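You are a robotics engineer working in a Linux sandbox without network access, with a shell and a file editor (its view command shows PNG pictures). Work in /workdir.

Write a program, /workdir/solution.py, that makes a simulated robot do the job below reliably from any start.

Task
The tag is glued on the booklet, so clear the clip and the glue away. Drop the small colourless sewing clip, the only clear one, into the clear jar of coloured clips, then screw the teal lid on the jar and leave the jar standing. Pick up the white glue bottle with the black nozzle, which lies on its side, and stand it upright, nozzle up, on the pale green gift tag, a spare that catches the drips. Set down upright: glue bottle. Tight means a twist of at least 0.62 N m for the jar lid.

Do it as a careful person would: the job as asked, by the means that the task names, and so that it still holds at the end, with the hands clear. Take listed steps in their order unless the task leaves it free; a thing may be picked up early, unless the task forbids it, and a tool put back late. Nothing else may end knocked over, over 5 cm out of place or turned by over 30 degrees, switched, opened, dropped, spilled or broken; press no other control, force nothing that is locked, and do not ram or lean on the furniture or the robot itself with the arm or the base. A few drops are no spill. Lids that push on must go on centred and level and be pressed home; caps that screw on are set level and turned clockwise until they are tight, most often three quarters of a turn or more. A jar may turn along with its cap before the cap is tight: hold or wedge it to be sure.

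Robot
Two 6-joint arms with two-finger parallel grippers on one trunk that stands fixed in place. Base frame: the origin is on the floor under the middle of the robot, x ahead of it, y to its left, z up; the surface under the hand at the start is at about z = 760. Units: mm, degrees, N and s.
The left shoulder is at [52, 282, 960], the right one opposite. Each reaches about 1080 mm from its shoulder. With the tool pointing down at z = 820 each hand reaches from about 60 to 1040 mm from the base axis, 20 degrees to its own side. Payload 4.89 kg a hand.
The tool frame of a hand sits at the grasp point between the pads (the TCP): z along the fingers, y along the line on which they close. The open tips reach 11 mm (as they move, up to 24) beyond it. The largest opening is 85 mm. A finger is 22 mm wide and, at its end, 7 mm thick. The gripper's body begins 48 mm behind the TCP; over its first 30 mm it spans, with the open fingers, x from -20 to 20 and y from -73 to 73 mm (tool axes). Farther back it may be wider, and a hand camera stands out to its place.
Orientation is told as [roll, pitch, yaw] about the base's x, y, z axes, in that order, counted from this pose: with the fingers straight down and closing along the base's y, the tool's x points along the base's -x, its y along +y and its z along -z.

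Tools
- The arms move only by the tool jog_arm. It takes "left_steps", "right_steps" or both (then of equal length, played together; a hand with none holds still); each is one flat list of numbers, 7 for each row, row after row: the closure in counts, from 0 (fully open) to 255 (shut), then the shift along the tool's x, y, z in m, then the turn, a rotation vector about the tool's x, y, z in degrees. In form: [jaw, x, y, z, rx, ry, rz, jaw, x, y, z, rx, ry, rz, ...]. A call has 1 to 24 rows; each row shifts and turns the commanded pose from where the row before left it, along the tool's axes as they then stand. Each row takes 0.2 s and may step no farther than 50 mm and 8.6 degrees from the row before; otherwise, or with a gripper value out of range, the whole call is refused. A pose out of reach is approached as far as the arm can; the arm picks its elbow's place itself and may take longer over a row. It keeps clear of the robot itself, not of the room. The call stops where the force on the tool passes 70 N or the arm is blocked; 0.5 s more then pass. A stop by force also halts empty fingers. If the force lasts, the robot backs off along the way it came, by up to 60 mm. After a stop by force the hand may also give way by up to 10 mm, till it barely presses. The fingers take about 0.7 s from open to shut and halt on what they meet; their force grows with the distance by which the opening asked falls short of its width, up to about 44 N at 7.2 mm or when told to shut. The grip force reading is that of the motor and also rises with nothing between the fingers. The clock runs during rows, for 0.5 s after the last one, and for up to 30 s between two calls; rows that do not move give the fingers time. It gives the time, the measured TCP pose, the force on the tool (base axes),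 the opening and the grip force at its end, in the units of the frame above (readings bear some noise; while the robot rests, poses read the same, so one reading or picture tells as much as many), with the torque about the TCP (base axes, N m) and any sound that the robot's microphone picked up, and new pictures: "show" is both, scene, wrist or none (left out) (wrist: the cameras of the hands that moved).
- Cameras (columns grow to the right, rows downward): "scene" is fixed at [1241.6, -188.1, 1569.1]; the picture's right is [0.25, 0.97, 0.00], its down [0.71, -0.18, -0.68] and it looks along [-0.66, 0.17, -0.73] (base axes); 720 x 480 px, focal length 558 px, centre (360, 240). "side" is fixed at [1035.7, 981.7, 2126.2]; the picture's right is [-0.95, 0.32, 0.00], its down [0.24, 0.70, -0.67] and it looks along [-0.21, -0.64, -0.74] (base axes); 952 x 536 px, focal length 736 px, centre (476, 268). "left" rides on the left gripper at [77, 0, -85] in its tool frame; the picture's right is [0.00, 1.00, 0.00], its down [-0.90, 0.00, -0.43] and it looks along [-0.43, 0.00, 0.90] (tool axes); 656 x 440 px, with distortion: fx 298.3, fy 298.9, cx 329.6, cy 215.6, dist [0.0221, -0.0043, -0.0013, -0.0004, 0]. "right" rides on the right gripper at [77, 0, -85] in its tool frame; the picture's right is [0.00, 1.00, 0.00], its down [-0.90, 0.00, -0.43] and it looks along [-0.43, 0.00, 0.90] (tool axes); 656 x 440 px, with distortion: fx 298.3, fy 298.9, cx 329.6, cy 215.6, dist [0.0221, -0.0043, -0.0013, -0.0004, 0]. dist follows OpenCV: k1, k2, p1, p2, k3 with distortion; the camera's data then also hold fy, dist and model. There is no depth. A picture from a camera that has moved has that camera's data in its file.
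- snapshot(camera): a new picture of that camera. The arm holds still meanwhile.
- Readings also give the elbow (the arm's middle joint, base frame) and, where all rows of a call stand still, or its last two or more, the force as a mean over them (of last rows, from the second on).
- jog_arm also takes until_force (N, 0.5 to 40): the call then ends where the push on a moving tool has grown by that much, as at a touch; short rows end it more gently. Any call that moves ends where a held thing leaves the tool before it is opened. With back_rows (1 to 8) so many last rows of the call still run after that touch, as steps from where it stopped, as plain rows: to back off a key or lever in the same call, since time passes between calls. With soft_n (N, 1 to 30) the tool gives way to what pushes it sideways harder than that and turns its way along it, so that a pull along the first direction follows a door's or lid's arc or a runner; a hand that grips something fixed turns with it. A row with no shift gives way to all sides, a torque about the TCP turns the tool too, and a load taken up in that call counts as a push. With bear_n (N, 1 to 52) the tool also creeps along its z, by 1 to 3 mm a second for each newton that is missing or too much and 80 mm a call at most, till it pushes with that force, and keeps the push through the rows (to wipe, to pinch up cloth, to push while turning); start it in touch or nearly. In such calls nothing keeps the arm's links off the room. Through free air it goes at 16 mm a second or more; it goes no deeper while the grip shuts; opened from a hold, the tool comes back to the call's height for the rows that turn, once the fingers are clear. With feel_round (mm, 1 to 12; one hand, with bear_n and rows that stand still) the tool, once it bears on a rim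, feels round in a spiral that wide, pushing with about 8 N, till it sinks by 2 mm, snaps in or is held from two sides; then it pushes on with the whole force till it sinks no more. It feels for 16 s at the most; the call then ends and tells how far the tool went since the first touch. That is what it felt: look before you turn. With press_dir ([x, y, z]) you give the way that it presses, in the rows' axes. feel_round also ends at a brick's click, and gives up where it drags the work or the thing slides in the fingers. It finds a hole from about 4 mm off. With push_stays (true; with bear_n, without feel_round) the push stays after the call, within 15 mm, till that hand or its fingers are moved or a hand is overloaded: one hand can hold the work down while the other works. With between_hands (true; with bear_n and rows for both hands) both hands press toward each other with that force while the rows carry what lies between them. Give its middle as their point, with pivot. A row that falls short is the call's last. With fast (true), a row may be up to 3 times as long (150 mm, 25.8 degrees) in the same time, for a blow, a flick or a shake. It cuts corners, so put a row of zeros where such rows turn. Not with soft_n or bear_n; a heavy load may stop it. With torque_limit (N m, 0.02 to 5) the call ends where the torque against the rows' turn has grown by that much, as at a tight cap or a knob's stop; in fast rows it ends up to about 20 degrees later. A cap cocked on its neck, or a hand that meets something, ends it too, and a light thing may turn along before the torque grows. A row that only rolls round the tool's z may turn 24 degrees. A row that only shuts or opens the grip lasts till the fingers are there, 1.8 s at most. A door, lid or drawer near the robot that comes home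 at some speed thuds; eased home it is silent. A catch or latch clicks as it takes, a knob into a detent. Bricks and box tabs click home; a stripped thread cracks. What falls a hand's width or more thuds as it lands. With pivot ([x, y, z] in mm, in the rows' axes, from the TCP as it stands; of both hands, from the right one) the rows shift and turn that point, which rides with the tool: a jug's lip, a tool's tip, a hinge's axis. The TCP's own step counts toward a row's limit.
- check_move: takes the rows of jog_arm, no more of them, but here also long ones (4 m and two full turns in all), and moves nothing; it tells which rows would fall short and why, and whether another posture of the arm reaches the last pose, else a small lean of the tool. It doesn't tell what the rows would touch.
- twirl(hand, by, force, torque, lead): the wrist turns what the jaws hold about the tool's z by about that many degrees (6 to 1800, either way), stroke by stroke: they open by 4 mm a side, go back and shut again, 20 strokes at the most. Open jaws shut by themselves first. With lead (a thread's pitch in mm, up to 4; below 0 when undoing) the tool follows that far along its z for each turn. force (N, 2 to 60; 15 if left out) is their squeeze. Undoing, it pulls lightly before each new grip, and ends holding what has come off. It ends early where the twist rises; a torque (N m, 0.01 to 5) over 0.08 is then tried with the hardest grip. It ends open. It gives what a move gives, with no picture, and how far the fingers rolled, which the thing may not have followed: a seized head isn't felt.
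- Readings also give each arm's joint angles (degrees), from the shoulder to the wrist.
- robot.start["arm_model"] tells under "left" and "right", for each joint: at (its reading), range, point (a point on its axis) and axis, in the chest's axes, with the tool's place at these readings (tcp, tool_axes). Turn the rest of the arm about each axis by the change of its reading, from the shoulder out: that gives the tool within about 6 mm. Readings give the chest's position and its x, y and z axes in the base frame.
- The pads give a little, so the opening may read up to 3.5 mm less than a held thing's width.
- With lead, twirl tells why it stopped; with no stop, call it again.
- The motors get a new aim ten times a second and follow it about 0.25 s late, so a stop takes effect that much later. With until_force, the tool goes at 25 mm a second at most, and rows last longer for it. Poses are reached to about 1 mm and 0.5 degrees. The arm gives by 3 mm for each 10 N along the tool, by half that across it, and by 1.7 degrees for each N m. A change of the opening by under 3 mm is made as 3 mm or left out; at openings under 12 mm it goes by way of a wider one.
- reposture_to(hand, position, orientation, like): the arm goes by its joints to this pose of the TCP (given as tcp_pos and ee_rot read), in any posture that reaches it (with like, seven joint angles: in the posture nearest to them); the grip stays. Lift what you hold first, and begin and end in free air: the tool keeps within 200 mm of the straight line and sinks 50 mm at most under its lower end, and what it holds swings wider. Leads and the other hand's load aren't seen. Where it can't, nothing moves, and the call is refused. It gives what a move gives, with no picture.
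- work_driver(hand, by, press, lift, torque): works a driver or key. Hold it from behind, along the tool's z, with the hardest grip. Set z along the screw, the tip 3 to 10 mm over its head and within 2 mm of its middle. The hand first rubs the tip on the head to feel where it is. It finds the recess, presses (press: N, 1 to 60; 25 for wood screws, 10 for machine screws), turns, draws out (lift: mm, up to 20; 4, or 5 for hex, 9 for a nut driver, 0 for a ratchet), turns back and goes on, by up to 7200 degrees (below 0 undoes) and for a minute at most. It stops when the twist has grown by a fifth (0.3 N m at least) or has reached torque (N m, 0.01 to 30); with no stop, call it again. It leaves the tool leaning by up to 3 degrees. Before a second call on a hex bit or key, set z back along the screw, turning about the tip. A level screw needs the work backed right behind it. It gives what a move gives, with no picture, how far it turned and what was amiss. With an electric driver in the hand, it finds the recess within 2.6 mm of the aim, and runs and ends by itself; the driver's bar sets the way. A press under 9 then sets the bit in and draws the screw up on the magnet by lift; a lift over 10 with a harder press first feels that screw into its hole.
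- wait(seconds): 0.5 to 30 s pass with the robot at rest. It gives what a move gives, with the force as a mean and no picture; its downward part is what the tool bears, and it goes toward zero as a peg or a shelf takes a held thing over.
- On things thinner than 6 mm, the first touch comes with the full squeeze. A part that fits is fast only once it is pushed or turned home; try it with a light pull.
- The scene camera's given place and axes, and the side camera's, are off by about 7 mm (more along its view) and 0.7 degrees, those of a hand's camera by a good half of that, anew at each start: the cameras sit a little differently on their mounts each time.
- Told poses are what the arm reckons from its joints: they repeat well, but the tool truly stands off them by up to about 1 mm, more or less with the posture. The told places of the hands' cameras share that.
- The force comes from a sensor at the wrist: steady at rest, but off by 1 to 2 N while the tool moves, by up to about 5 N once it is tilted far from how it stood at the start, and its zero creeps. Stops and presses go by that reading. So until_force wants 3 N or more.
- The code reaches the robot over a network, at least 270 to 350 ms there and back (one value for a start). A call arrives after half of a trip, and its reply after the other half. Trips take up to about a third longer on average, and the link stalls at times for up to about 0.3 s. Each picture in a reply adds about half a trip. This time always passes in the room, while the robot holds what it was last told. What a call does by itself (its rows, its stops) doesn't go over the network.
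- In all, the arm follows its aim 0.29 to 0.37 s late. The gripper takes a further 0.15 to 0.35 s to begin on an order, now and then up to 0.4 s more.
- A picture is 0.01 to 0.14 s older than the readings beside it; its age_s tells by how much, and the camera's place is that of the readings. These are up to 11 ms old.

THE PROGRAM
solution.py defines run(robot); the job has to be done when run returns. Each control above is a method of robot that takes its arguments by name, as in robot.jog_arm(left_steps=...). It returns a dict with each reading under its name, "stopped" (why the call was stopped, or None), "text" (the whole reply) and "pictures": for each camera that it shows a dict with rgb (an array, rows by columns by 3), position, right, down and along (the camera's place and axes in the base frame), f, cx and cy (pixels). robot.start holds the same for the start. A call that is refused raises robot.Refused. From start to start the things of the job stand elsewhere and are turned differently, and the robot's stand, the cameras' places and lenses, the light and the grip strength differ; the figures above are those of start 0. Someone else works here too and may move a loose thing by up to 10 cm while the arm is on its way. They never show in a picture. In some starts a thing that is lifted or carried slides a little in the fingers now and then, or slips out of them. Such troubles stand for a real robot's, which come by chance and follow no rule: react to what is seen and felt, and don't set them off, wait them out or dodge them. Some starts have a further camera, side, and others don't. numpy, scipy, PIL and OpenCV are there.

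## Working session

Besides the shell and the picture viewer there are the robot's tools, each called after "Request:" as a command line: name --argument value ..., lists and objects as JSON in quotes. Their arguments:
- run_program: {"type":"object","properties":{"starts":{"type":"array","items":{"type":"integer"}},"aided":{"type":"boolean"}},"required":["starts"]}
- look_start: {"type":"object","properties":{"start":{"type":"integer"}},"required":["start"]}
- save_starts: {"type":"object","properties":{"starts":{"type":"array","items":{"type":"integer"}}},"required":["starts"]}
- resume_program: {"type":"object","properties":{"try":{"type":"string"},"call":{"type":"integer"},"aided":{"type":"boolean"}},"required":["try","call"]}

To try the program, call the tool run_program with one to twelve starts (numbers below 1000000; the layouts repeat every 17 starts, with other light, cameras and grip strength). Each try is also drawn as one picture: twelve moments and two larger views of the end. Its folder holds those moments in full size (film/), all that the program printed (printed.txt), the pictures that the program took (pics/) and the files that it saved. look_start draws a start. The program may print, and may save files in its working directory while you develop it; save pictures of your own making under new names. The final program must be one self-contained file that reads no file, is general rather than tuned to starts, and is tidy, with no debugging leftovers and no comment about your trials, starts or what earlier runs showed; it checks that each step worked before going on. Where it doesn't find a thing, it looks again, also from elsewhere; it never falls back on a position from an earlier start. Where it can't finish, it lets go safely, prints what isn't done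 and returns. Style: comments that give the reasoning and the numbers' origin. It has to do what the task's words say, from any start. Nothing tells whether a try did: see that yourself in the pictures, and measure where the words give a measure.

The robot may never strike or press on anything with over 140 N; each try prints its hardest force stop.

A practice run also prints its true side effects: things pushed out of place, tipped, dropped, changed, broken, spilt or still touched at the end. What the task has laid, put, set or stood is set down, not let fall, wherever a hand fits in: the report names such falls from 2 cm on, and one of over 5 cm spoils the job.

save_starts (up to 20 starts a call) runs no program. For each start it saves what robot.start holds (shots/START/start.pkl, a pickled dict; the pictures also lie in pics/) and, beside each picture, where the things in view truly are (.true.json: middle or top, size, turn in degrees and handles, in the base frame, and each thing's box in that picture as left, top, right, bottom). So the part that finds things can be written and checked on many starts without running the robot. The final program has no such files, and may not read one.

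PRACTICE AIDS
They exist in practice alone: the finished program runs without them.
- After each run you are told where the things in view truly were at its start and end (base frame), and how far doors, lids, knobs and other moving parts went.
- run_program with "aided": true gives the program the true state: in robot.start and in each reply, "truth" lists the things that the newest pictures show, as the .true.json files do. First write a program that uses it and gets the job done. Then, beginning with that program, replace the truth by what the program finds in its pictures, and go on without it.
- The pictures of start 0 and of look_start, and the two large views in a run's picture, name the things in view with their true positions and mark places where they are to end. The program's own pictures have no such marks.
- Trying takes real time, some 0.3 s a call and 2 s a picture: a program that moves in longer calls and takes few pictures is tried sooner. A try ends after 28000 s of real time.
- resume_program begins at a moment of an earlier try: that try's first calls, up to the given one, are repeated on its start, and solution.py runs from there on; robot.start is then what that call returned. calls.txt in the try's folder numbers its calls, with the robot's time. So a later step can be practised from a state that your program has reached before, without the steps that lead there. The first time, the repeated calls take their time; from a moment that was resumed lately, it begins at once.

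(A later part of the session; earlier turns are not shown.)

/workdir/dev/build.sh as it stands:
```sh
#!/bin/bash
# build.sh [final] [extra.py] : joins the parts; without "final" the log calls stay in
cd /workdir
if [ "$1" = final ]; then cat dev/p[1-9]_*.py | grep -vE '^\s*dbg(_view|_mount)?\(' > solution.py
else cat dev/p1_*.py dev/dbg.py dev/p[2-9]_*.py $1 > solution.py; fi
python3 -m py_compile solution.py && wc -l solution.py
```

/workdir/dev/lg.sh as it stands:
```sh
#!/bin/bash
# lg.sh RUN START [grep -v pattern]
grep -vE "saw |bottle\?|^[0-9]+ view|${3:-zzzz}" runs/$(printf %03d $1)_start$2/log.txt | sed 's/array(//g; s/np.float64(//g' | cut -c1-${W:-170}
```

```bash
cd /workdir && sed -n 1,380p dev/p6_job.py
```

```text
# ---------------------------------------------------------------------------------------------
# The job

ATTEMPTS = 9                # for each step; a thing may be moved or slip more than once
RIM = DESK + JAR_HEIGHT

# The fingers' turn against the clip, their shift along it, and their opening: across its middle or, where a neighbour
# is in the way, closely across either end, or from end to end.
CLIP_GRIPS = [(0, 0.0, CLIP_WIDTH + 12), (0, 9.0, CLIP_WIDTH + 6), (0, -9.0, CLIP_WIDTH + 6), (90, 0.0, CLIP_LENGTH + 8)]
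CLIP_MISFIT = 2.4           # in close views the clear clip's is about 1, or 2 where it touches the mat's print
WEDGE_MISFIT = 2.0          # stricter, since a wedge is the commoner shape
LID_OPENING = 66.0
LID_WIDTHS = 2 * LID_RADIUS - 4, 2 * LID_RADIUS + 2     # as the opening may read, with the pads' give
LID_BELOW_TCP = 24.0        # the fingertips then end 3 mm above the lid's lower edge, clear of the jar's shoulder
NECK_DEPTH = 7.0            # a centred lid slips this far over the neck before the threads meet
HOOK_TIP = 9.0              # the tipped lid's low side then reaches half way down the neck
SEARCH_STEPS, SEARCH_TURN = 14, 2.5     # it drops within some 3 degrees of the right turn
THREAD_PITCH = 3.8
TWIST_ENOUGH = 0.62 + 0.08  # what the task asks, and what the wrist's reading may be off by
TWIST_WANTED = 0.85         # well over that, and under the 1.1 at which the fingers slip round the lid
TWIST_PER_DEGREE = 0.07     # once the lid is home; it is mostly the two arms that give
HANDOVER = np.array([640.0, 0.0, DESK + 250])           # where the hands can face each other over the desk
STROKE = 84.0               # farther round, the knuckles would meet the holding hand's camera
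HOLD_HEIGHT, HOLD_DIP, HOLD_SHORT = 29.0, 17.0, 8.0     # the holding hand stays under the turning hand's fingers
HOLD_STAND_OFF = 55.0       # its fingertips are then 20 mm short of the glass

BOTTLE_OPENING = 62.0
BOTTLE_SET_BACK = 12.0      # TCP short of the bottle's axis, so that the fingertips stay off what it lies on
BOTTLE_STAND_OFF = 70.0     # the hand comes in and leaves along its fingers by this much
STAND_LEAN = 35.0           # the hand then dips as much when the bottle is upright, and its wrist clears the desk
STAND_GRIP = 68.0           # above the bottle's weight, and high enough for the camera under the hand


class Job:
    def __init__(self, robot):
        readings = dict(robot.start)
        self.left, self.right = self.hands = [Hand(robot, readings, side) for side in ("left", "right")]
        self.out = set(self.hands)          # the hands that are not parked
        self.clips = []                     # (misfit, place, azimuth) of what may be the clear clip
        self.clip_grips = list(CLIP_GRIPS)
        self.jar = self.lid = self.tag = None       # middles of their undersides, as last seen
        self.bottle = None                  # middle of its base, and the nozzle's direction
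        self.over = SAFE                    # the TCP's height for crossing the desk
        self.first_views = []               # of the desk before the clip was taken
        self.clip_taken = self.clip_left_over_jar = False
        self.lid_taken = False
        self.turned = 0.0                   # how far the lid has been screwed on

    @property
    def lid_on_jar(self):
        return self.lid is not None and self.lid[2] > DESK + JAR_HEIGHT / 2

    # ---- looking, and keeping clear

    def use(self, *hands):
        """Parks the hands that are not named."""
        for hand in self.hands:
            if hand in self.out and hand not in hands:
                hand.park(self.over)
        self.out = set(hands)

    def note(self, view):
        """Keeps the places of all that a view shows, and returns their names."""
        found = {"bottle": find_bottle(view)}
        if found["bottle"] is not None:
            hide_bottle(view, *found["bottle"])
        found["tag"] = find_tag(view)
        if not self.lid_on_jar:
            found.update(lid=find_lid(view), jar=find_jar(view, self.jar))
        names = {name for name in found if found[name] is not None}
        for name in names:
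            setattr(self, name, found[name])
            dbg("  saw", name, found[name])
        return names

    def survey(self):
        """Looks over the whole desk with both hands; returns the names of the things seen."""
        sightings, names = [], set()
        for hand in sorted(self.hands, key=lambda hand: hand not in self.out):
            self.use(hand)
            for view in hand.survey(self.over):
                names |= self.note(view)
                sightings += self.clips_in(view, WORK_MIDDLE, WORK_HALF, WORST_MISFIT)
                if not self.clip_taken:
                    self.first_views.append(view)
        self.clips = likeliest_clips(sightings)
        return names

    def locate(self, name, hand):
        """Finds a thing afresh: from above where it was, then from other sides, then all over the desk."""
        last = getattr(self, name)
        if last is not None:
            point = last[0] + 60 * last[1] if name == "bottle" else last
            self.use(hand)
            # From 340 mm the view spans the 100 mm that the thing may have been moved.
            for yaws in ((0, 45, -45), (90, 45, 0), (-90, -45, 0)):
                if hand.viewpoint(point, 340, yaws) and name in self.note(hand.look_at(point, 340, self.over, yaws)):
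                    return
        if name not in self.survey():
            raise Trouble(f"the {name} is nowhere to be seen")

    def room(self, poses, opening, ignore=(), load=None, floor=DESK + 12):
        """The least gap that the hand, and its load (points in the tool frame), leave to the jar, the lid and the
        bottle in these poses; zero if the hand's body comes lower than the floor given."""
        solids = []
        if self.jar is not None and "jar" not in ignore:
            solids.append((self.jar, UP, JAR_HEIGHT + 5, JAR_RADIUS))
        if self.lid is not None and "lid" not in ignore and not self.lid_on_jar:
            solids.append((self.lid, UP, LID_HEIGHT, LID_RADIUS))
        if self.bottle is not None and "bottle" not in ignore:
            solids += [(*self.bottle, CAP_PROFILE[-1][0], BOTTLE_RADIUS), (*self.bottle, BOTTLE_LENGTH, 3.0)]
        tips, rest = hand_points(opening)
        if any((pos + rest @ rot.T)[:, 2].min() < floor for pos, rot in poses):
            return 0.0
        local = np.vstack([tips, rest] + ([] if load is None else [load]))
        points = np.vstack([pos + local @ rot.T for pos, rot in poses])
        return min((gap_to(points, *solid) for solid in solids), default=np.inf)

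    def let_go(self):
        """Sets down what is held and draws both hands clear; the jar's holder last."""
        for hand in sorted(self.out, key=lambda hand: hand.rot[2, 2]):
            if hand.holds() and np.linalg.norm(hand.pos - hand.taken_at[0]) > 8:
                hand.put_back()
            hand.release(min(hand.opening + 16, WIDE_OPEN) if hand.holds() else hand.opening)
            with contextlib.suppress(Trouble):
                if hand.pos[2] < SAFE - 10:
                    hand.back_off(60)
            with contextlib.suppress(Trouble):
                hand.park(self.over)
        self.out = set()

    # ---- the clip

    def clips_in(self, view, middle, half, misfit=CLIP_MISFIT):
        """What a view shows that may be the clear clip, but for what is in the jar or a part of the bottle."""
        clips = find_clips(view, middle, half, CLIP_FLAT)
        if self.clip_taken:
            # If it has fallen it may lie on its side. Much else on the desk has that shape, but was there before.
            clips = distinct(clips + [clip for clip in find_clips(view, middle, half, CLIP_ON_SIDE)
                                      if clip[0] < WEDGE_MISFIT and is_new(clip[1], self.first_views)])
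        clips = [clip for clip in clips if clip[0] < misfit and in_the_open(clip[1])]
        if self.jar is not None:
            clips = [clip for clip in clips if apart(clip[1], self.jar) > JAR_RADIUS + 3]
        if self.bottle is not None:
            bottle = silhouette(view, lathed(BODY_PROFILE, *self.bottle))
            clips = [clip for clip in clips if outside(bottle, view.pixels([clip[1]])) > 0]
        return clips

    def clip_grasp(self, place, direction):
        """The plainest grasp within reach: hand, pose, opening, the clip's place in the tool frame, and kind; or None.

        Far out on the mat the hand has to lean: best along the clip, where a corner of each pad still gets down
        to it. It may also stand askew, since the closing pads turn so light a thing square.
        """
        leans = sorted(itertools.product((0, -15, 15, -30, 30), (0, -12, 12, -24, 24, -36, 36), (0, -7, 7)),
                       key=lambda lean: abs(lean[0]) / 15 + abs(lean[1]) / 18 + abs(lean[2]) / 5)
        hands = sorted(self.hands, key=lambda hand: apart(hand.points[0], place) - 60 * (hand in self.out))
        direction = (direction + 90) % 180 - 90
        for grip, (skew, pitch, roll), hand, flip in itertools.product(self.clip_grips, leans, hands, (0, 180)):
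            swivel, shift, opening = grip
            rot = pointing_down(direction + swivel + skew + flip) @ turn((0, 1, 0), pitch) @ turn((1, 0, 0), roll)
            opening += CLIP_LENGTH * abs(np.sin(np.radians(skew)))
            corner = -np.sign(rot[2, 0]) * min(10.0, abs(pitch) / 2)
            held = np.array([corner + shift * heading(direction) @ rot[:, 0], 0.0, tip_reach(CLIP_WIDTH)])
            pose = at(place, MAT) - rot @ held, rot
            pose = raised(pose, MAT - (pose[0] + hand_points(opening)[0] @ rot.T)[:, 2].min())
            if self.room([pose], opening, floor=DESK + 30) > 2 and hand.reaches(raised(pose, 60), raised(pose, -5)) is not None:
                return hand, pose, opening, held, grip
        return None

    def come_to_clip(self):
        """Brings a hand over the clip, and returns its grasp once a close look from there confirms it; or None."""
        surveyed = False
        for _ in range(16):
            if not self.clips and not surveyed:
                self.survey()
                surveyed = True
            if not self.clips:
                break
            _, place, direction = self.clips[0]
            self.clips = [clip for clip in self.clips if apart(clip[1], place) > 15]
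            grasp = self.clip_grasp(place, direction)
            if grasp is None:
                continue
            hand, pose = grasp[:2]
            dbg("clip", place, direction, hand.side, pose[0], grasp[2:])
            self.use(hand)
            hand.set_opening(60)        # wide, so that the camera sees between the fingers
            hover = raised(pose, 55)
            hand.travel(*hover, self.over if apart(hand.pos, hover[0]) > 20 else hover[0][2])
            close = self.clips_in(hand.look(), place, 130)
            dbg("  close", close)
            if close and apart(close[0][1], place) < 4 and abs((close[0][2] - direction + 90) % 180 - 90) < 12:
                self.clips.insert(0, close[0])      # for another attempt
                return hand, (pose[0] + at(close[0][1] - place, 0), pose[1]), *grasp[2:]
            if not close:
                # Not there, or no longer: a wider view shows whether it has been moved.
                close = [clip for clip in self.clips_in(hand.look_at(place, 300, self.over), place, 160)
                         if apart(clip[1], place) > 15]
            self.clips = close[:2] + self.clips
        return None

    def drop_clip(self):
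        if self.jar is None:
            self.locate("jar", self.left)
        grasp = self.come_to_clip()
        if grasp is None:
            if self.clip_left_over_jar:
                return          # it left the fingers over the jar, and it is nowhere on the desk
            raise Trouble("the clear clip is nowhere to be seen within reach")
        hand, pose, opening, held, grip = grasp
        hand.set_opening(opening)
        hand.move(*raised(pose, 35), step=12.0)
        if not hand.feel(*raised(pose, -6)) or hand.pos[2] > pose[0][2] + 3.5:
            self.clip_grips.sort(key=grip.__eq__)       # the other kinds come first from now on
            raise Trouble("the fingertips did not come down beside the clip")
        hand.move(hand.pos + UP)        # just off the mat, so that the fingers can close
        hand.grasp("clip", CLIP_WIDTH - 5, CLIP_LENGTH + 4)
        self.clip_taken = True
        try:
            hand.rise(SAFE - 25)
            self.bring_to_mouth(hand, held)
            hand.release(hand.opening + 8)
        finally:
            self.clip_left_over_jar = not hand.holds() and apart(hand.pos, self.jar) < 2 * JAR_RADIUS
        hand.rise(SAFE)
        hand.set_opening(WIDE_OPEN)

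        # The clip can hardly be seen among the others, but it would be on the desk had it missed.
        self.clips = self.clips_in(hand.look_at(self.jar, 260, self.over), self.jar, 130)
        if self.clips:
            raise Trouble("the clip seems to lie beside the jar")

    def bring_to_mouth(self, hand, held):
        """The opening fingers would jam in the 40 mm mouth, so they stay just above it. A clip that was taken by
        the pads' corner hangs up to 8 mm lower than they do."""
        rot = pointing_down(self.come_to_jar(hand, held))
        mouth = at(self.jar, RIM + 3.0 + 0.8 * abs(held[0])) - rot @ held
        hand.move(mouth + 14 * UP, rot, step=12.0)
        if hand.feel(mouth):
            hand.move(hand.pos + 2 * UP)
        place, strength = jar_near(hand.look(), self.jar, 6)
        dbg("at mouth", place - self.jar, strength, hand.pos - mouth)
        if strength < 0.01 or apart(place, self.jar) > 4 or not hand.holds():
            raise Trouble("the clip is not over the jar's mouth")

    def come_to_jar(self, hand, held):
        """Carries a load to above the open jar, till a look from there confirms the jar's place; returns the yaw."""
        for _ in range(5):
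            yaws = sorted(range(-90, 91, 30), key=abs)
            poses = [(at(self.jar, SAFE - 15) - pointing_down(yaw) @ at(held, 0), pointing_down(yaw)) for yaw in yaws]
            choice = next((k for k, pose in enumerate(poses) if hand.reaches(pose, raised(pose, -40)) is not None), None)
            if choice is None:
                raise Trouble(f"the jar is out of the {hand.side} hand's reach")
            hand.travel(*poses[choice], SAFE - 15, step=25.0)
            found = find_jar(hand.look(), self.jar)
            dbg("over jar", found, self.jar)
            if found is None:
                found = find_jar(hand.look_at(self.jar, 340, SAFE), self.jar)
                if found is None:
                    raise Trouble("the jar is no longer in sight")
            elif apart(found, self.jar) < 6:
                self.jar = found
                return yaws[choice]
            self.jar = found
        raise Trouble("the jar's place could not be confirmed")

    # ---- the lid

    def plan_screwing(self):
        """Which hand holds the jar and from where, and which turns the lid from which yaw.

        The holder comes in low from its own side. The turning hand keeps its camera on the far side of the jar
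        from it, and its knuckles 45 degrees or more round from the holder's camera.
        """
        plans = []
        for holder, bearing in itertools.product(self.hands, range(90, 141, 5)):
            turner = self.left if holder is self.right else self.right
            bearing *= -holder.outward
            hold = self.holding_pose(bearing)
            way = [(hold[0] - back * heading(bearing), hold[1]) for back in (HOLD_STAND_OFF, HOLD_STAND_OFF / 2, 0)]
            gap = self.room(way, WIDE_OPEN, ["jar", "lid"], floor=DESK + 6)
            top = at(self.jar, RIM + LID_BELOW_TCP)
            first = bearing - 180 + STROKE / 2
            strokes = [(top + rise * UP, pointing_down(first - by)) for rise, by in ((45, 0), (-10, 0), (-10, STROKE))]
            if gap > 1 and holder.reaches(raised(way[0], 110), *way) is not None and turner.reaches(*strokes) is not None:
                # Best is a holder with room to both sides and its wrist well above the desk.
                wrist = holder.forward(holder.solve(*hold))[2][3, 2] - DESK
                plans.append((2 * min(gap, 20) + min(wrist, 160) - abs(abs(bearing) - 110) / 5 + 5 * (holder is self.right),
                              holder, bearing, turner, first))
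        if not plans:
            raise Trouble("the hands cannot both get at the jar")
        return max(plans, key=lambda plan: plan[0])[1:]

    def holding_pose(self, bearing):
        rot = tool_axes(heading(bearing) - np.tan(np.radians(HOLD_DIP)) * UP, UP)
        return at(self.jar, DESK + HOLD_HEIGHT) - HOLD_SHORT * heading(bearing), rot

    def hold_jar(self, holder, bearing):
        """Takes the jar from the side, checking its place on the way in, since a touch would only push it."""
        holder.set_opening(WIDE_OPEN)
        pos, rot = self.holding_pose(bearing)
        holder.travel(pos - HOLD_STAND_OFF * heading(bearing) + 80 * UP, rot, self.over)
        for height in (80, 0):
            pos, rot = self.holding_pose(bearing)
            if holder.feel(pos - HOLD_STAND_OFF * heading(bearing) + height * UP, rot, force=8.0, step=12.0):
                raise Trouble("the holding hand met something on its way to the jar")
            self.jar_in(holder.look(), 8)
        holder.move(*self.holding_pose(bearing), step=12.0)
        holder.grasp("jar", 2 * JAR_RADIUS - 5, 2 * JAR_RADIUS + 2)

    def lid_grasp(self, hand, yaw):
        """A grasp on the lid on the desk, as near to this yaw as the things beside it allow, or None."""
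        poses = ((self.lid + LID_BELOW_TCP * UP, pointing_down(yaw + by)) for by in sorted(range(-180, 180, 15), key=abs))
        return next((pose for pose in poses if self.room([pose], LID_OPENING, ["lid"]) > 5
                     and hand.reaches(raised(pose, 45), pose) is not None), None)

    def come_to_lid(self, hand, yaw):
        """Brings the hand over the lid on the desk, till a look confirms the lid's place."""
        confirmed = False
        for _ in range(4):
            pose = self.lid_grasp(hand, yaw)
            if pose is None:
                raise Trouble(f"the {hand.side} hand cannot get at the lid")
            hand.set_opening(WIDE_OPEN)
            hand.travel(*raised(pose, 40), self.over if apart(hand.pos, pose[0]) > 15 else pose[0][2] + 40)
            close = find_lid(hand.look())
            dbg("over lid", close, self.lid)
            if close is None and confirmed:
                return      # glare spoils the close look, but the wide one has just shown it here
            found = find_lid(hand.look_at(self.lid, 340, self.over)) if close is None else close
            if found is None:
                raise Trouble("the lid is no longer in sight")
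            self.lid, confirmed = found, apart(found, self.lid) < 5
            if close is not None and confirmed:
                return
        raise Trouble("the lid's place could not be confirmed")

    def pick_lid(self, hand, yaw):
        if not self.lid_on_jar:
            self.come_to_lid(hand, yaw)
        grip = self.lid + LID_BELOW_TCP * UP
        hand.set_opening(LID_OPENING)
        hand.move(grip + 16 * UP, step=12.0)
        if hand.feel(grip) and hand.pos[2] > grip[2] + 3:
            raise Trouble("the fingertips did not come down beside the lid")
        hand.grasp("lid", *LID_WIDTHS)
        self.lid_taken = True
        if self.lid_on_jar and self.lid_is_caught(hand):
            raise Trouble("the lid is stuck on the jar")
        hand.rise(SAFE - 20)

    def lid_is_caught(self, hand):
        """Lifts the lid off the neck, but not where it would pull the jar up with it."""
        caught = hand.feel(hand.pos + 12 * UP, force=12.0)
        dbg("caught", caught, hand.pos, hand.read("wrist_force"))
        return caught

    def lid_in_hand(self, hand, view):
        """The held lid's foot and axis in the tool frame."""
        found = find_lid_near(view, hand.pos + LID_BELOW_TCP * hand.rot[:, 2], -hand.rot[:, 2])
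        if found is None:
            raise Trouble("the lid does not show between the fingers")
        foot, axis = hand.rot.T @ (found[0] - hand.pos), hand.rot.T @ found[1]
        dbg("lid in hand", foot, axis)
        # Slid up by more than 8 mm, it would leave the fingertips to land on the jar's shoulder.
        if abs(foot[0]) > 8 or not LID_BELOW_TCP - 8 < foot[2] < LID_BELOW_TCP + 7 or abs(axis[0]) > 0.2:
            raise Trouble("the lid has slid too far in the fingers")
        return at((foot[0], 0.0), foot[2]), axis

    def lid_is_upturned(self, hand):
        """Feels whether the lid on the desk lies open side up: the shut fingers then meet nothing half way down."""
        self.use(hand)
        self.come_to_lid(hand, 0)
        hand.set_opening(0)
        hand.move(self.lid + (tip_reach(0) + LID_HEIGHT + 10) * UP, step=12.0)
        touched = hand.feel(self.lid + (tip_reach(0) + LID_HEIGHT / 2) * UP)
        dbg("upturned?", not touched, hand.pos)
        hand.rise(SAFE)
        return not touched
```

```bash
cd /workdir && sed -n 380,740p dev/p6_job.py; cat dev/res.py dev/inj.py dev/dbg.py
```

```text
        return not touched

    def hand_over(self, giver, taker, rest):
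        """Passes the held lid to the other hand, palm to palm, which turns it over; rest is where it is to go."""
        # A level tool across the body would put both wrists straight, so the common axis slopes and points ahead.
        along = unit(heading(-70 * giver.outward) - np.tan(np.radians(25)) * UP)
        giver.travel(HANDOVER, tool_axes(along, -UP), self.over, step=25.0)
        foot, _ = self.lid_in_hand(giver, giver.look())
        # The two pairs of fingers stand crosswise. The second reaches 7 mm past the lid, since tilted arms sag.
        grasp = giver.pos + giver.rot @ foot + 2 * along, tool_axes(-along, giver.outward * giver.rot[:, 1])
        self.use(giver, taker)
        taker.set_opening(LID_OPENING)
        taker.travel(*drawn_back(grasp, 110), self.over)
        taker.move(*drawn_back(grasp, 30), step=15.0)
        if taker.feel(*grasp, force=6.0, step=5.0):
            raise Trouble("the hands met before the lid was between the fingers")
        taker.grasp("lid", *LID_WIDTHS)
        taker.taken_at = rest
        giver.release(LID_OPENING)
        giver.back_off(110)
        self.use(taker)

    def ready_lid(self, bearing, turner):
        """A lid that has fallen or been moved may lie open side up, or where the hand that holds the jar would be
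        in the way. It is then laid right side up on the turning hand's side of the jar."""
        hand, other = sorted(self.hands, key=lambda hand: (self.lid_grasp(hand, 0) is None, hand is not turner))
        upturned = self.lid_taken and self.lid_is_upturned(hand)
        if not upturned and hand is turner and (self.lid - self.jar) @ heading(bearing) > 70:
            return
        self.use(hand)
        best = self.jar + 130 * heading(bearing)
        clearance = bare_desk(hand.look_at(best, 420, self.over))
        spots = np.array([best + along * heading(bearing) + aside * heading(bearing + 90)
                          for along in range(-40, 81, 20) for aside in range(-160, 161, 20)])
        # The open fingers need 45 mm round the lid's middle.
        order = np.argsort(np.linalg.norm(spots - best, axis=1) + 20 * np.maximum(50 - clearance(spots), 0))
        poses = ((spots[k] + LID_BELOW_TCP * UP, pointing_down()) for k in order)
        rest = next((pose for pose in poses if self.room([pose], LID_OPENING, ["lid"]) > 10
                     and all(arm.reaches(raised(pose, 45), pose) is not None for arm in self.hands)), None)
        if rest is None:
            raise Trouble("there is no room for the lid beside the jar")
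        self.pick_lid(hand, 0)
        if upturned:
            self.hand_over(hand, other, rest)
            hand = other
        hand.travel(*raised(rest, 40), self.over, step=25.0)
        hand.set_down(*rest, 8.0)
        hand.release(LID_OPENING)
        self.lid = at(rest[0], DESK)

    def seat_lid(self, hand, yaw):
        """Sets the held lid on the jar's neck, and lets go of it there."""
        rim = at(self.jar, RIM)
        for aside in (0.0, 1.5, -1.5, 0.0):         # hooking it on makes up for some 1.5 mm to either side
            hand.travel(rim + (LID_BELOW_TCP + 22) * UP, pointing_down(yaw), SAFE - 23, step=25.0)
            foot, axis = self.lid_in_hand(hand, hand.look())
            level = pointing_down(yaw) @ turn((0, 1, 0), np.degrees(np.arcsin(axis[0])))
            if self.hook_lid(hand, rim + aside * level[:, 1], level, foot) or self.lid_is_caught(hand):
                hand.release(LID_OPENING)
                self.lid = rim - NECK_DEPTH * UP
                return
        raise Trouble("the lid does not find the jar's neck")

    def hook_lid(self, hand, rim, level, foot):
        """Works the lid over the neck; tells whether it went down.

        It has under 1 mm of play and drops only at certain turns, 30 degrees apart. So it is tipped, its low side is
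        drawn against the neck, which centres it, and it is turned backwards under a light push till it drops.
        """
        def press(rows):
            if hand.jog(rows + [[0] * 6], bear_n=12, pivot=[float(v) for v in foot]) or not hand.holds():
                raise Trouble("the hand was stopped while it set the lid on")
            dbg("   press", hand.pos + hand.rot @ foot - rim, hand.read("wrist_force"), hand.read("wrist_torque") - idle)
            return top - (hand.pos + hand.rot @ foot)[2], abs(hand.read("wrist_torque")[2] - idle)

        tipped = level @ turn((0, 1, 0), -HOOK_TIP)         # low on the camera's side, so the wrist leans off the holder
        on_rim = rim + 3 * level[:, 0] - tipped @ foot
        hand.move(on_rim + 9 * UP, tipped, step=10.0)
        idle = hand.read("wrist_torque")[2]
        hand.feel(on_rim - 8 * UP, tipped, step=2.0)
        top = max((hand.pos + hand.rot @ foot)[2], RIM - 2)
        dbg("lid touch", hand.pos - on_rim, hand.read("wrist_force"))
        # 2 mm past the middle, which draws it against the neck with about 5 N; then back to a third of the tip.
        sunk, twist = press([[-1, 0, 0, 0, 0, 0]] * 5 + [[0] * 6] * 2 + [[0, 0, 0, 0, HOOK_TIP * 2 / 9, 0]] * 3)
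        for _ in range(SEARCH_STEPS):
            if sunk > NECK_DEPTH / 2 or twist > 0.25:
                break
            sunk, twist = press([[0, 0, 0, 0, 0, -SEARCH_TURN]])
        unwedge = SEARCH_TURN if twist > 0.25 else 0.0
        sunk, _ = press([[0.4, 0, 0, 0, HOOK_TIP / 9, unwedge / 3]] * 3 + [[0] * 6] * 2)
        return sunk > NECK_DEPTH - 2

    def lid_sits_level(self, hand, yaw):
        """Looks from just above whether the lid on the jar is level and down on the neck."""
        hand.set_opening(LID_OPENING)
        hand.travel(self.lid + (LID_BELOW_TCP + 20) * UP, pointing_down(yaw), SAFE - 32, step=15.0)
        found = find_lid_near(hand.look(), self.lid, UP)
        dbg("seated", found, self.lid, self.jar)
        if found is None:
            raise Trouble("the lid does not show on the jar")
        seat = at(self.jar, RIM - NECK_DEPTH - THREAD_PITCH * self.turned / 360)
        level = self.turned > 0 or found[1][2] > np.cos(np.radians(5)) and np.linalg.norm(found[0] - seat) < 4.5
        self.lid = seat if level else found[0]
        return level

    def screw_lid(self, hand, first):
        """Turns the lid clockwise, stroke by stroke, till the wrist feels that it is tight; False if it jams."""
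        while self.turned < 900:
            hand.move(self.lid + LID_BELOW_TCP * UP, pointing_down(first), step=5.0)
            stroke, twist = self.turn_lid(hand)
            jammed = self.turned == 0 and twist > TWIST_ENOUGH      # a true thread takes most of a turn
            if not jammed:
                hand.release(LID_OPENING)
                self.turned += stroke
                self.lid[2] = RIM - NECK_DEPTH - THREAD_PITCH * min(self.turned / 360, 1.0)
                if twist > TWIST_ENOUGH:
                    return True
            # Back by the same rows: the load leaves the arm off its commanded pose till it next moves.
            hand.jog([[0, 0, 0, 0, 0, -stroke / 6]] * 6)
            if jammed:
                hand.release(LID_OPENING)
                return False
        raise Trouble("the lid does not get tight")

    def turn_lid(self, hand):
        """Grips the lid and turns it by one stroke at most; returns the turn and the greatest twist."""
        idle = hand.read("wrist_torque")[2]
        hand.grasp("lid", *LID_WIDTHS)
        stroke, twist = 0.0, 0.0
        while stroke < STROKE - 1 and twist < TWIST_WANTED - 0.04:
            # The twist is read at rest after each short turn, so that it cannot overshoot by much. The first turn
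            # is the shortest, since the last stroke may have left the lid nearly tight.
            step = float(np.clip((TWIST_WANTED - twist) / TWIST_PER_DEGREE, 2.0, STROKE - stroke + 1 if stroke else 6.0))
            if hand.jog([[0, 0, THREAD_PITCH * step / 360, 0, 0, step]]) or not hand.holds():
                raise Trouble("the hand was stopped while it turned the lid")
            stroke += step
            before, twist = twist, max(twist, hand.read("wrist_torque")[2] - idle)
            dbg("   turn", round(self.turned + stroke), round(hand.read("wrist_torque")[2] - idle, 2), hand.pos, hand.read("wrist_force"))
            if TWIST_ENOUGH < twist < before + 0.01:
                break       # a weaker grip slips round the lid here, but past what is needed
        return stroke, twist

    def jar_in(self, view, reach):
        """Renews the jar's place from a close view: by its rings, or by the lid where that hides too much of them."""
        place, strength = jar_near(view, self.jar, reach)
        dbg("jar_in", strength, place, self.jar)
        if strength < 0.01:
            place = find_lid(view, self.lid[2]) if self.lid_on_jar else None
        if place is None or apart(place, self.jar) > reach:
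            raise Trouble("the jar is no longer where it was")
        self.jar = at(place, DESK)

    def locate_jar_and_lid(self):
        """An earlier attempt may have left the lid on the jar; its size in the picture tells how high it lies."""
        hand = min(self.hands, key=lambda hand: apart(hand.points[0], self.jar) - 200 * (hand in self.out))
        self.use(hand)
        view = hand.look_at(self.jar, 340, self.over)
        on_top = find_lid(view, RIM - NECK_DEPTH)
        if on_top is not None and apart(on_top, self.jar) < 130:
            self.lid, self.jar = on_top, jar_near(view, at(on_top, DESK), 16)[0]
            return
        if self.lid_on_jar:
            self.lid, self.turned = at(self.lid, DESK), 0.0
        for name in {"jar", "lid"} - self.note(view):
            self.locate(name, hand)

    def close_jar(self):
        self.locate_jar_and_lid()
        holder, bearing, turner, first = self.plan_screwing()
        dbg("plan", holder.side, bearing, first)
        if not self.lid_on_jar:
            self.ready_lid(bearing, turner)
        self.use(holder)
        self.hold_jar(holder, bearing)
        self.use(holder, turner)
        # The arms' readings disagree by a mm or two, so the turning hand looks for itself.
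        self.jar_in(turner.look_at(self.jar + 54 * UP, 150, self.over, [first - STROKE / 2]), 6)
        for _ in range(4):
            if self.lid_on_jar and self.lid_sits_level(turner, first) and self.screw_lid(turner, first):
                break
            self.pick_lid(turner, first - STROKE / 2)
            self.seat_lid(turner, first - STROKE / 2)
        else:
            raise Trouble("the lid does not take the thread")
        turner.move(at(turner.pos, SAFE + 40), pointing_down(first - STROKE / 2))
        self.use(holder)
        holder.release(WIDE_OPEN)
        holder.move(holder.pos - HOLD_STAND_OFF * heading(bearing), step=15.0)
        self.jar_in(holder.look(), 6)       # the closed jar still stands in its place

    # ---- the bottle

    def bottle_grasp(self, base, axis, side, along=STAND_GRIP, lean=STAND_LEAN):
        """A grasp from one side of the bottle. A positive lean has the wrist towards the nozzle and the camera
        towards the base."""
        z = turn(np.cross(side, axis), lean) @ -side
        return base + along * axis - BOTTLE_SET_BACK * z, tool_axes(z, side)

    def fits(self, pose, gap):
        """Whether the open hand can come to this pose on the bottle, and leave it, with that much room."""
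        return self.room([pose, drawn_back(pose, BOTTLE_STAND_OFF)], BOTTLE_OPENING, ["bottle"]) > gap

    def carry(self, hand, start, end, base, axis):
        """Poses that lead the bottle low from one pose of the hand to above another, or None if there are none."""
        load = (lathed(BODY_PROFILE, base, axis) - start[0]) @ start[1]
        for lift in (25, 50, 95) if upright(axis) else (50, 70, 95, 130):
            height = max(start[0][2] + lift, end[0][2] + 25)
            lifted, above = (at(start[0], height), start[1]), (at(end[0], height), end[1])
            way = [lifted] + between(lifted, above, 10)
            if (min((pos + load @ rot.T)[:, 2].min() for pos, rot in way) > DESK + 18
                    and self.room(way, 2 * BOTTLE_RADIUS, ["bottle"], load) > 15):
                poses = drawn_back(start, BOTTLE_STAND_OFF), start, *way, end, drawn_back(end, BOTTLE_STAND_OFF)
                return None if hand.reaches(*poses) is None else way
        return None

    def plan_standing(self, hand, base, axis):
        """The hand, grasp, way and end pose that stand the bottle on the tag, or None."""
        # The camera ends 30 mm over the desk, so the hand comes from the near side, off the cluttered mat.
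        sides = [-heading(yaw) for yaw in sorted(range(-105, 106, 15), key=abs)]
        ends = [self.bottle_grasp(self.tag, UP, side) for side in sides]
        for side in sides if upright(axis) else [UP]:
            grasp = self.bottle_grasp(base, axis, side)
            if hand.solve(*grasp) is None or not self.fits(grasp, 8):
                continue
            turns = [np.linalg.norm(rotation_between(grasp[1], end[1])) for end in ends]
            for end in (ends[k] for k in np.argsort(turns) if turns[k] < 125):
                way = self.carry(hand, grasp, end, base, axis) if self.fits(end, 12) else None
                if way is not None:
                    return hand, grasp, way, end
        return None

    def plan_relay(self, base, axis, clearance):
        """The hand, grasp, way and end pose that lay the bottle on bare desk, whence it can be stood; or None."""
        # Best over its weight; nearer the base where the arm is too short for that.
        grasps = [self.bottle_grasp(base, axis, UP, along, lean)
                  for along in (55.0, 35.0) for lean in (-35, -25, -42, -15, 15, 25, 35, -50)]
        spots = [(np.array([x, y, LYING_LEVEL - 2]), by) for x in range(560, 801, 30) for y in range(-420, 301, 30)
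                 for by in range(-90, 91, 30)]
        spots.sort(key=lambda spot: apart(spot[0], base) + apart(spot[0], self.tag) / 2 + 1.5 * abs(spot[1]))
        for next_hand, hand in itertools.product((self.right, self.left), repeat=2):
            usable = [grasp for grasp in grasps
                      if hand.reaches(drawn_back(grasp, BOTTLE_STAND_OFF), grasp) is not None and self.fits(grasp, 4)]
            for grasp, (middle, by) in itertools.product(usable[:2], spots):
                swung = turn(UP, by)
                new_axis = swung @ axis
                new_base = middle - 70 * new_axis
                end = new_base + swung @ (grasp[0] - base), swung @ grasp[1]
                # The open fingers need 42 mm to either side of the axis.
                if (clearance(new_base + np.arange(0, BOTTLE_LENGTH, 12)[:, None] * new_axis).min() > 48
                        and self.fits(end, 15)):
                    way = self.carry(hand, grasp, end, base, axis)
                    if way is not None and self.plan_standing(next_hand, new_base, new_axis) is not None:
                        return hand, grasp, way, end
        return None

    def confirm_bottle(self, view):
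        base, axis = self.bottle
        if upright(axis):
            found = find_upright_bottle(view, base, axis)
            there = found is not None and apart(found[0], base) < 10 and found[1][2] > np.cos(np.radians(8))
        else:
            there = lies_at(view, base, axis)
        if not there:
            raise Trouble("the bottle is not where it should be")

    def pick_bottle(self, hand, grasp):
        """Takes the bottle; returns its base and axis in the tool frame."""
        base, axis = self.bottle
        self.use(hand)
        hand.set_opening(WIDE_OPEN)
        hand.travel(*drawn_back(grasp, BOTTLE_STAND_OFF), self.over)
        self.confirm_bottle(hand.look())
        hand.set_opening(BOTTLE_OPENING)
        hand.move(*drawn_back(grasp, 50), step=15.0)
        if hand.feel(*grasp, force=5.0, step=5.0) and np.linalg.norm(hand.pos - grasp[0]) > 4:
            raise Trouble("the fingers met something beside the bottle")
        self.confirm_bottle(hand.look())
        hand.grasp("bottle", 2 * BOTTLE_RADIUS - 5, 2 * BOTTLE_RADIUS + 3)
        return hand.rot.T @ (base - hand.pos), hand.rot.T @ axis

    def relay_bottle(self, hand, grasp, way, end):
        base, axis = self.pick_bottle(hand, grasp)
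        hand.follow(way, 20.0)
        hand.set_down(*end, 12.0)
        self.bottle = hand.pos + hand.rot @ base, hand.rot @ axis
        hand.release(BOTTLE_OPENING)
        hand.back_off(BOTTLE_STAND_OFF)

    def raise_bottle(self, hand, grasp, way, end):
        """Stands the bottle on the tag; tells whether a look afterwards shows it there."""
        base, axis = self.pick_bottle(hand, grasp)
        hand.follow(way, 15.0)
        view = hand.look()
        found = find_upright_bottle(view, hand.pos + hand.rot @ base, hand.rot @ axis) if hand.holds() else None
        if found is None:
            raise Trouble("the bottle does not show between the fingers")
        hide_bottle(view, *found)
        tag = find_tag(view)
        dbg("bottle in hand", found, tag, self.tag)
        # The hand makes up for what the bottle has tipped between the pads, as far as its camera clears the desk.
        base, across = hand.rot.T @ (found[0] - hand.pos), hand.rot[:, 1]
        rot = turn(across, np.degrees(np.arcsin(np.cross(found[1], UP) @ across))) @ hand.rot
        for place in (tag, self.tag):
            pose = None if place is None else (place - rot @ base, rot)
            if pose and self.room([pose], BOTTLE_OPENING, ["bottle"]) > 8 and hand.reaches(raised(pose, 25), pose) is not None:
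                break
        else:
            raise Trouble("the bottle has tipped too far in the fingers")
        hand.set_down(*pose, 20.0)
        self.bottle = at(place, DESK), UP
        hand.release(BOTTLE_OPENING)
        hand.back_off(BOTTLE_STAND_OFF)
        view = hand.look()
        self.confirm_bottle(view)
        return on_tag(view, self.bottle[0])

    def stand_bottle(self):
        self.over = DESK + BOTTLE_LENGTH + 70       # from now on the bottle may be standing
        for _ in range(5):
            self.locate("bottle", self.right)
            base, axis = self.bottle
            # A tag beside the bottle was in that view too, unless the bottle hides it.
            if self.tag is None or apart(self.tag, base) > 150:
                self.locate("tag", self.right)
            elif upright(axis) and on_tag(self.right.look_at(base, 340, self.over), base):
                return
            plan = self.plan_standing(self.right, base, axis) or self.plan_standing(self.left, base, axis)
            if plan is not None:
                if self.raise_bottle(*plan):
                    return
                continue
            if not upright(axis):
                self.use(self.right)
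                clearance = bare_desk(self.right.look_at(np.array([680.0, -150.0, DESK]), 420, self.over))
                plan = self.plan_relay(base, axis, clearance)
            if plan is None:
                raise Trouble("there is no way to bring the bottle to the tag")
            self.relay_bottle(*plan)
        raise Trouble("the bottle does not come to stand on the tag")


def run(robot):
    job = Job(robot)
    steps = [(job.survey, "look the desk over"), (job.drop_clip, "drop the clear clip into the jar"),
             (job.close_jar, "screw the lid on the jar"), (job.stand_bottle, "stand the glue bottle on the green tag")]
    for number, (step, words) in enumerate(steps):
        for _ in range(ATTEMPTS):
            try:
                step()
                break
            except (Trouble, robot.Refused) as trouble:
                print(f"Could not {words}: {trouble}.")
                dbg("TROUBLE", trouble)
                job.let_go()
        else:
            print("Not done: " + "; ".join(words for _, words in steps[number:]) + ".")
            return
    job.let_go()
    print("Done.")

# ---- practice only: goes on from a resumed moment
def run(robot):
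    class R:
        Refused=robot.Refused
        def __getattr__(s,k): return getattr(robot,k)
    r=R(); r.start=dict(robot.start); r.start['pictures']={k:robot.snapshot(camera=k)['pictures'][k] for k in('left','right')}
    job=Job(r); job.survey(); PREP(job)
    for name in STEPS:
        for _ in range(4):
            try:
                getattr(job,name)(); break
            except (Trouble,robot.Refused) as t:
                print(name,t); dbg('TROUBLE',t); job.let_go()
    job.let_go()

# ---- practice only: lets the held thing go in mid-carry, once for each kind listed
_INJ={'todo':None,'what':None,'rng':None,'left':0}
_jog0=Arm.jog; _grasp0=Hand.grasp
def _grasp(self,what,a,b):
    _grasp0(self,what,a,b)
    if _INJ['rng'] is None:
        _INJ['rng']=np.random.default_rng(int(abs(self.robot.start['pictures']['scene']['position'][0])*1000)); _INJ['todo']=list(INJECT)
    _INJ['what']=None
    if what!='jar' and _INJ['todo'] and _INJ['todo'][0][0]==what and (what!='lid' or self.pos[2]<800):
        _,lo,hi=_INJ['todo'].pop(0); _INJ['what']=(what,self.side); _INJ['left']=int(_INJ['rng'].integers(lo,hi+1))
def _jog(self,rows,**o):
    if _INJ['what'] and _INJ['what'][1]==self.side and self.closure==255 and not o:
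        if len(rows)>_INJ['left']:
            k=_INJ['left']; what=_INJ['what'][0]; _INJ['what']=None
            c=int(np.interp(self.opening+9,OPENINGS,CLOSURES)); flat=[]
            for i,row in enumerate(rows[:min(k+4,24)]): flat+=[255 if i<k else c,*(float(v)/1000 for v in row[:3]),*(float(v) for v in row[3:])]
            flat+=[c,0,0,0,0,0,0]*min(3,24-len(flat)//7)
            self.readings.update(self.robot.jog_arm(**{f"{self.side}_steps":flat})); _jog0(self,[[0]*6])
            dbg('INJECTED',what,self.pos,self.opening); return 'stopped: practice drop'
        _INJ['left']-=len(rows)
    elif self.closure!=255 and _INJ['what'] and _INJ['what'][1]==self.side: _INJ['what']=None
    return _jog0(self,rows,**o)
Arm.jog=_jog; Hand.grasp=_grasp
import pickle as _pk
np.set_printoptions(precision=1,suppress=True,linewidth=200)
_R={'n':0,'readings':{}}
def dbg(*a):
    with open('log.txt','a') as f: print('%.0f'%_R['readings'].get('t',0),*[(np.round(x,2).tolist() if isinstance(x,np.ndarray) else round(x,3) if isinstance(x,float) else x) for x in a],file=f)
def dbg_view(h,p):
    _R['readings']=h.readings; _R['n']+=1
    _pk.dump(dict(p={k:(v if k!='rgb' else cv2.imencode('.png',v)[1]) for k,v in p.items()},pos=h.pos,rot=h.rot,opening=h.opening,mount=h.mount,tint=h.desk_tint,side=h.side),open('v%03d.pkl'%_R['n'],'wb'))
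    dbg('view',_R['n'],h.side,h.pos)
def dbg_mount(h):
    _pk.dump((h.mount,h.desk_tint),open('mount_%s.pkl'%h.side,'wb')); dbg('mount',h.side,h.mount)
```

```bash
cd /workdir && cat dev/x.py | tail -8; (cat dev/res.py; echo "STEPS=['drop_clip']
def PREP(job):
    job.clip_grips=[CLIP_GRIPS[3]]; job.clip_taken=False") > dev/x.py && dev/build.sh dev/x.py; ls runs | tail -12
```

```text
        for _ in range(4):
            try:
                getattr(job,name)(); break
            except (Trouble,robot.Refused) as t:
                print(name,t); dbg('TROUBLE',t); job.let_go()
    job.let_go()
STEPS=['drop_clip']
def PREP(job): pass
1680 solution.py
026_start34
027_start36
028_start33
029_start33
030_start33
031_start38
031_start39
031_start40
031_start41
031_start42
031_start43
032_start42
```

Request:
resume_program --try "031_start42" --call 68

```text
start 42: the program ran to its end; ended at 250 s after 60 calls; force stops 0; side effects: none; picture: runs/033_start42/film.png
truly, at the start (base frame, mm): sewing clip middle [866.0, 163.0, 765.0], turned 31.0 degrees; clip jar middle [700.0, 30.0, 793.0], turned -90.0 degrees; glue bottle middle [901.0, 14.0, 782.0], turned 146.0 degrees; plain gift tag middle [635.0, -296.0, 760.0], turned 159.0 degrees; tag end middle [645.0, -271.0, 760.0], turned to 0.0 degrees (shut 0.0, open 80.0); clip jaw middle [699.0, 26.0, 789.0], turned to -0.0 degrees (shut 0.0, open 32.0); sewing clip middle [702.0, 28.0, 789.0], turned -90.0 degrees; clip jaw middle [702.0, 22.0, 779.0], turned to -0.0 degrees (shut 0.0, open 32.0); sewing clip middle [700.0, 25.0, 779.0], turned 0.0 degrees; clip jaw middle [702.0, 35.0, 779.0], turned to -0.0 degrees (shut 0.0, open 32.0); clip jaw middle [687.0, 28.0, 769.0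], turned to -0.0 degrees (shut 0.0, open 32.0); sewing clip middle [700.0, 38.0, 779.0], turned 0.0 degrees; sewing clip middle [689.0, 30.0, 769.0], turned -90.0 degrees; clip jaw middle [701.0, 32.0, 769.0], turned to -0.0 degrees (shut 0.0, open 32.0); clip jaw middle [712.0, 28.0, 769.0], turned to -0.0 degrees (shut 0.0, open 32.0); jar lid middle [700.0, 160.0, 766.0], turned -90.0 degrees
truly, at the end (base frame, mm): sewing clip middle [702.0, 35.0, 797.0], turned -87.0 degrees; clip jar middle [700.0, 30.0, 793.0], turned -90.0 degrees; glue bottle middle [901.0, 14.0, 782.0], turned 146.0 degrees; plain gift tag middle [635.0, -296.0, 760.0], turned 159.0 degrees
truly, parts that move: tag end turns from 0 (shut) to 80 (open) degrees: 0 at the start, 0 to 0 on the way, 0 at the end; clip jaw turns from 0 (shut) to 32 (open) degrees: -0 at the start, -0 to -0 on the way, -0 at the end; clip jaw turns from 0 (shut) to 32 (open) degrees: -0 at the start, -0 to -0 on the way, -0 at the end; clip jaw turns from 0 (shut) to 32 (open) degrees: -0 at the start, -0 to -0 on the way, -0 at the end; clip jaw turns from 0 (shut) to 32 (open) degrees: -0 at the start, -0 to -0 on the way, -0 at the end; clip jaw turns from 0 (shut) to 32 (open) degrees: -0 at the start, -0 to -0 on the way, -0 at the end; clip jaw turns from 0 (shut) to 32 (open) degrees: -0 at the start, -0 to -0 on the way, -0 at the end; tin lid turns from 0 (shut) to 115 (open) degrees: -0 at the start, -0 to -0 on the way, -0 at the end
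```

```bash
cd /workdir && dev/lg.sh 33 42 'view|saw|bottle\?' | tail -30; export OMP_NUM_THREADS=1; nproc; (timeout 560 python3 dev/dry.py 0 170 2>&1 | tail -12)
```

```text
161 mount left [77.68, -1.75, -87.04, -20.26, -19.98, 87.97]
194 mount right [72.27, 0.55, -84.97, -19.96, -20.22, 88.97]
194 clip [898.39, 175.47, 766.0] 13.24 left [898.39, 175.47, 785.31] (35.0), [ 0. ,  0. , 24.6]), (90, 0.0, 35.0))
213   close [(0.9792610420763186, [897.8, 174.5, 766. ]), 6.911243815844077)]
223 grasp clip 26.7 [897.9, 173.8, 786.2]
231 over jar [700.21, 29.95, 760.0] [700.11, 29.98, 760.0]
236 at mouth [-0.4, 0.0, 0.0] 0.073 [0.19, 0.05, 0.51]
1
47 False ('bottle', [1053.0, 0.0]) 355 9 {} [] [' stand the glue bottle on the green tag.', ' the bottle is not where it should be.', ' there is no way to bring the bottle to the tag.']
54 False ('jar', [818.0, 121.0]) 163 3 {} [] [' screw the lid on the jar; stand the glue bottle on the green tag.', ' the hands cannot both get at the jar.']
115 False ('jar', [891.0, 30.0]) 167 3 {} [] [' screw the lid on the jar; stand the glue bottle on the green tag.', ' the hands cannot both get at the jar.']
124 True ('tag', [590.0, -443.0]) 328 3 {} [('stand_bottle', 'right', [484.0, -443.0, 901.0]), ('stand_bottle', 'right', [484.0, -443.0, 901.0])] 
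167 of 170 ok; cpu max 9
{'link-link': 77, 'link-hand': 28, 'link-desk': 12, 'hand-desk': 8, 'hand-jar': 1, 'hand-lid': 19, 'hand-bottle': 7, 'link-jar': 28, 'link-bottle': 35, 'link-lid': 86, 'joint step': -20}
```

```bash
cd /workdir && dev/build.sh; cat dev/sum.py
```

```text
1662 solution.py
# sum.py RUN : key figures per start
import sys,glob,re
for d in sorted(glob.glob(f'/workdir/runs/{int(sys.argv[1]):03d}_start*'),key=lambda d:int(d.split('start')[1])):
    L=open(d+'/log.txt').read().replace('array(','').replace('np.float64(','').splitlines()
    g=lambda k:[l.split(k,1)[1].strip() for l in L if k in l]
    tw=[l.split()[2:4] for l in L if '   turn' in l][-3:]
    print(d.split('_')[-1],'| clip',[re.findall(r'\(([\d.]{4})',c)[:2] for c in g('  close')],[c.split()[0] for c in g('grasp clip')],
      '| rings',[c.split()[0] for c in g('jar_in')],'| near',[c.split()[-1] for c in g(' near ')],'| touch',[c.split(']')[0].split(',')[-1] for c in g('lid touch')],'| tw',' '.join(':'.join(t) for t in tw),
      '| up',' '.join(g(' upright ')),'| tag',g('on tag'),'| T',len(g('TROUBLE')))
```

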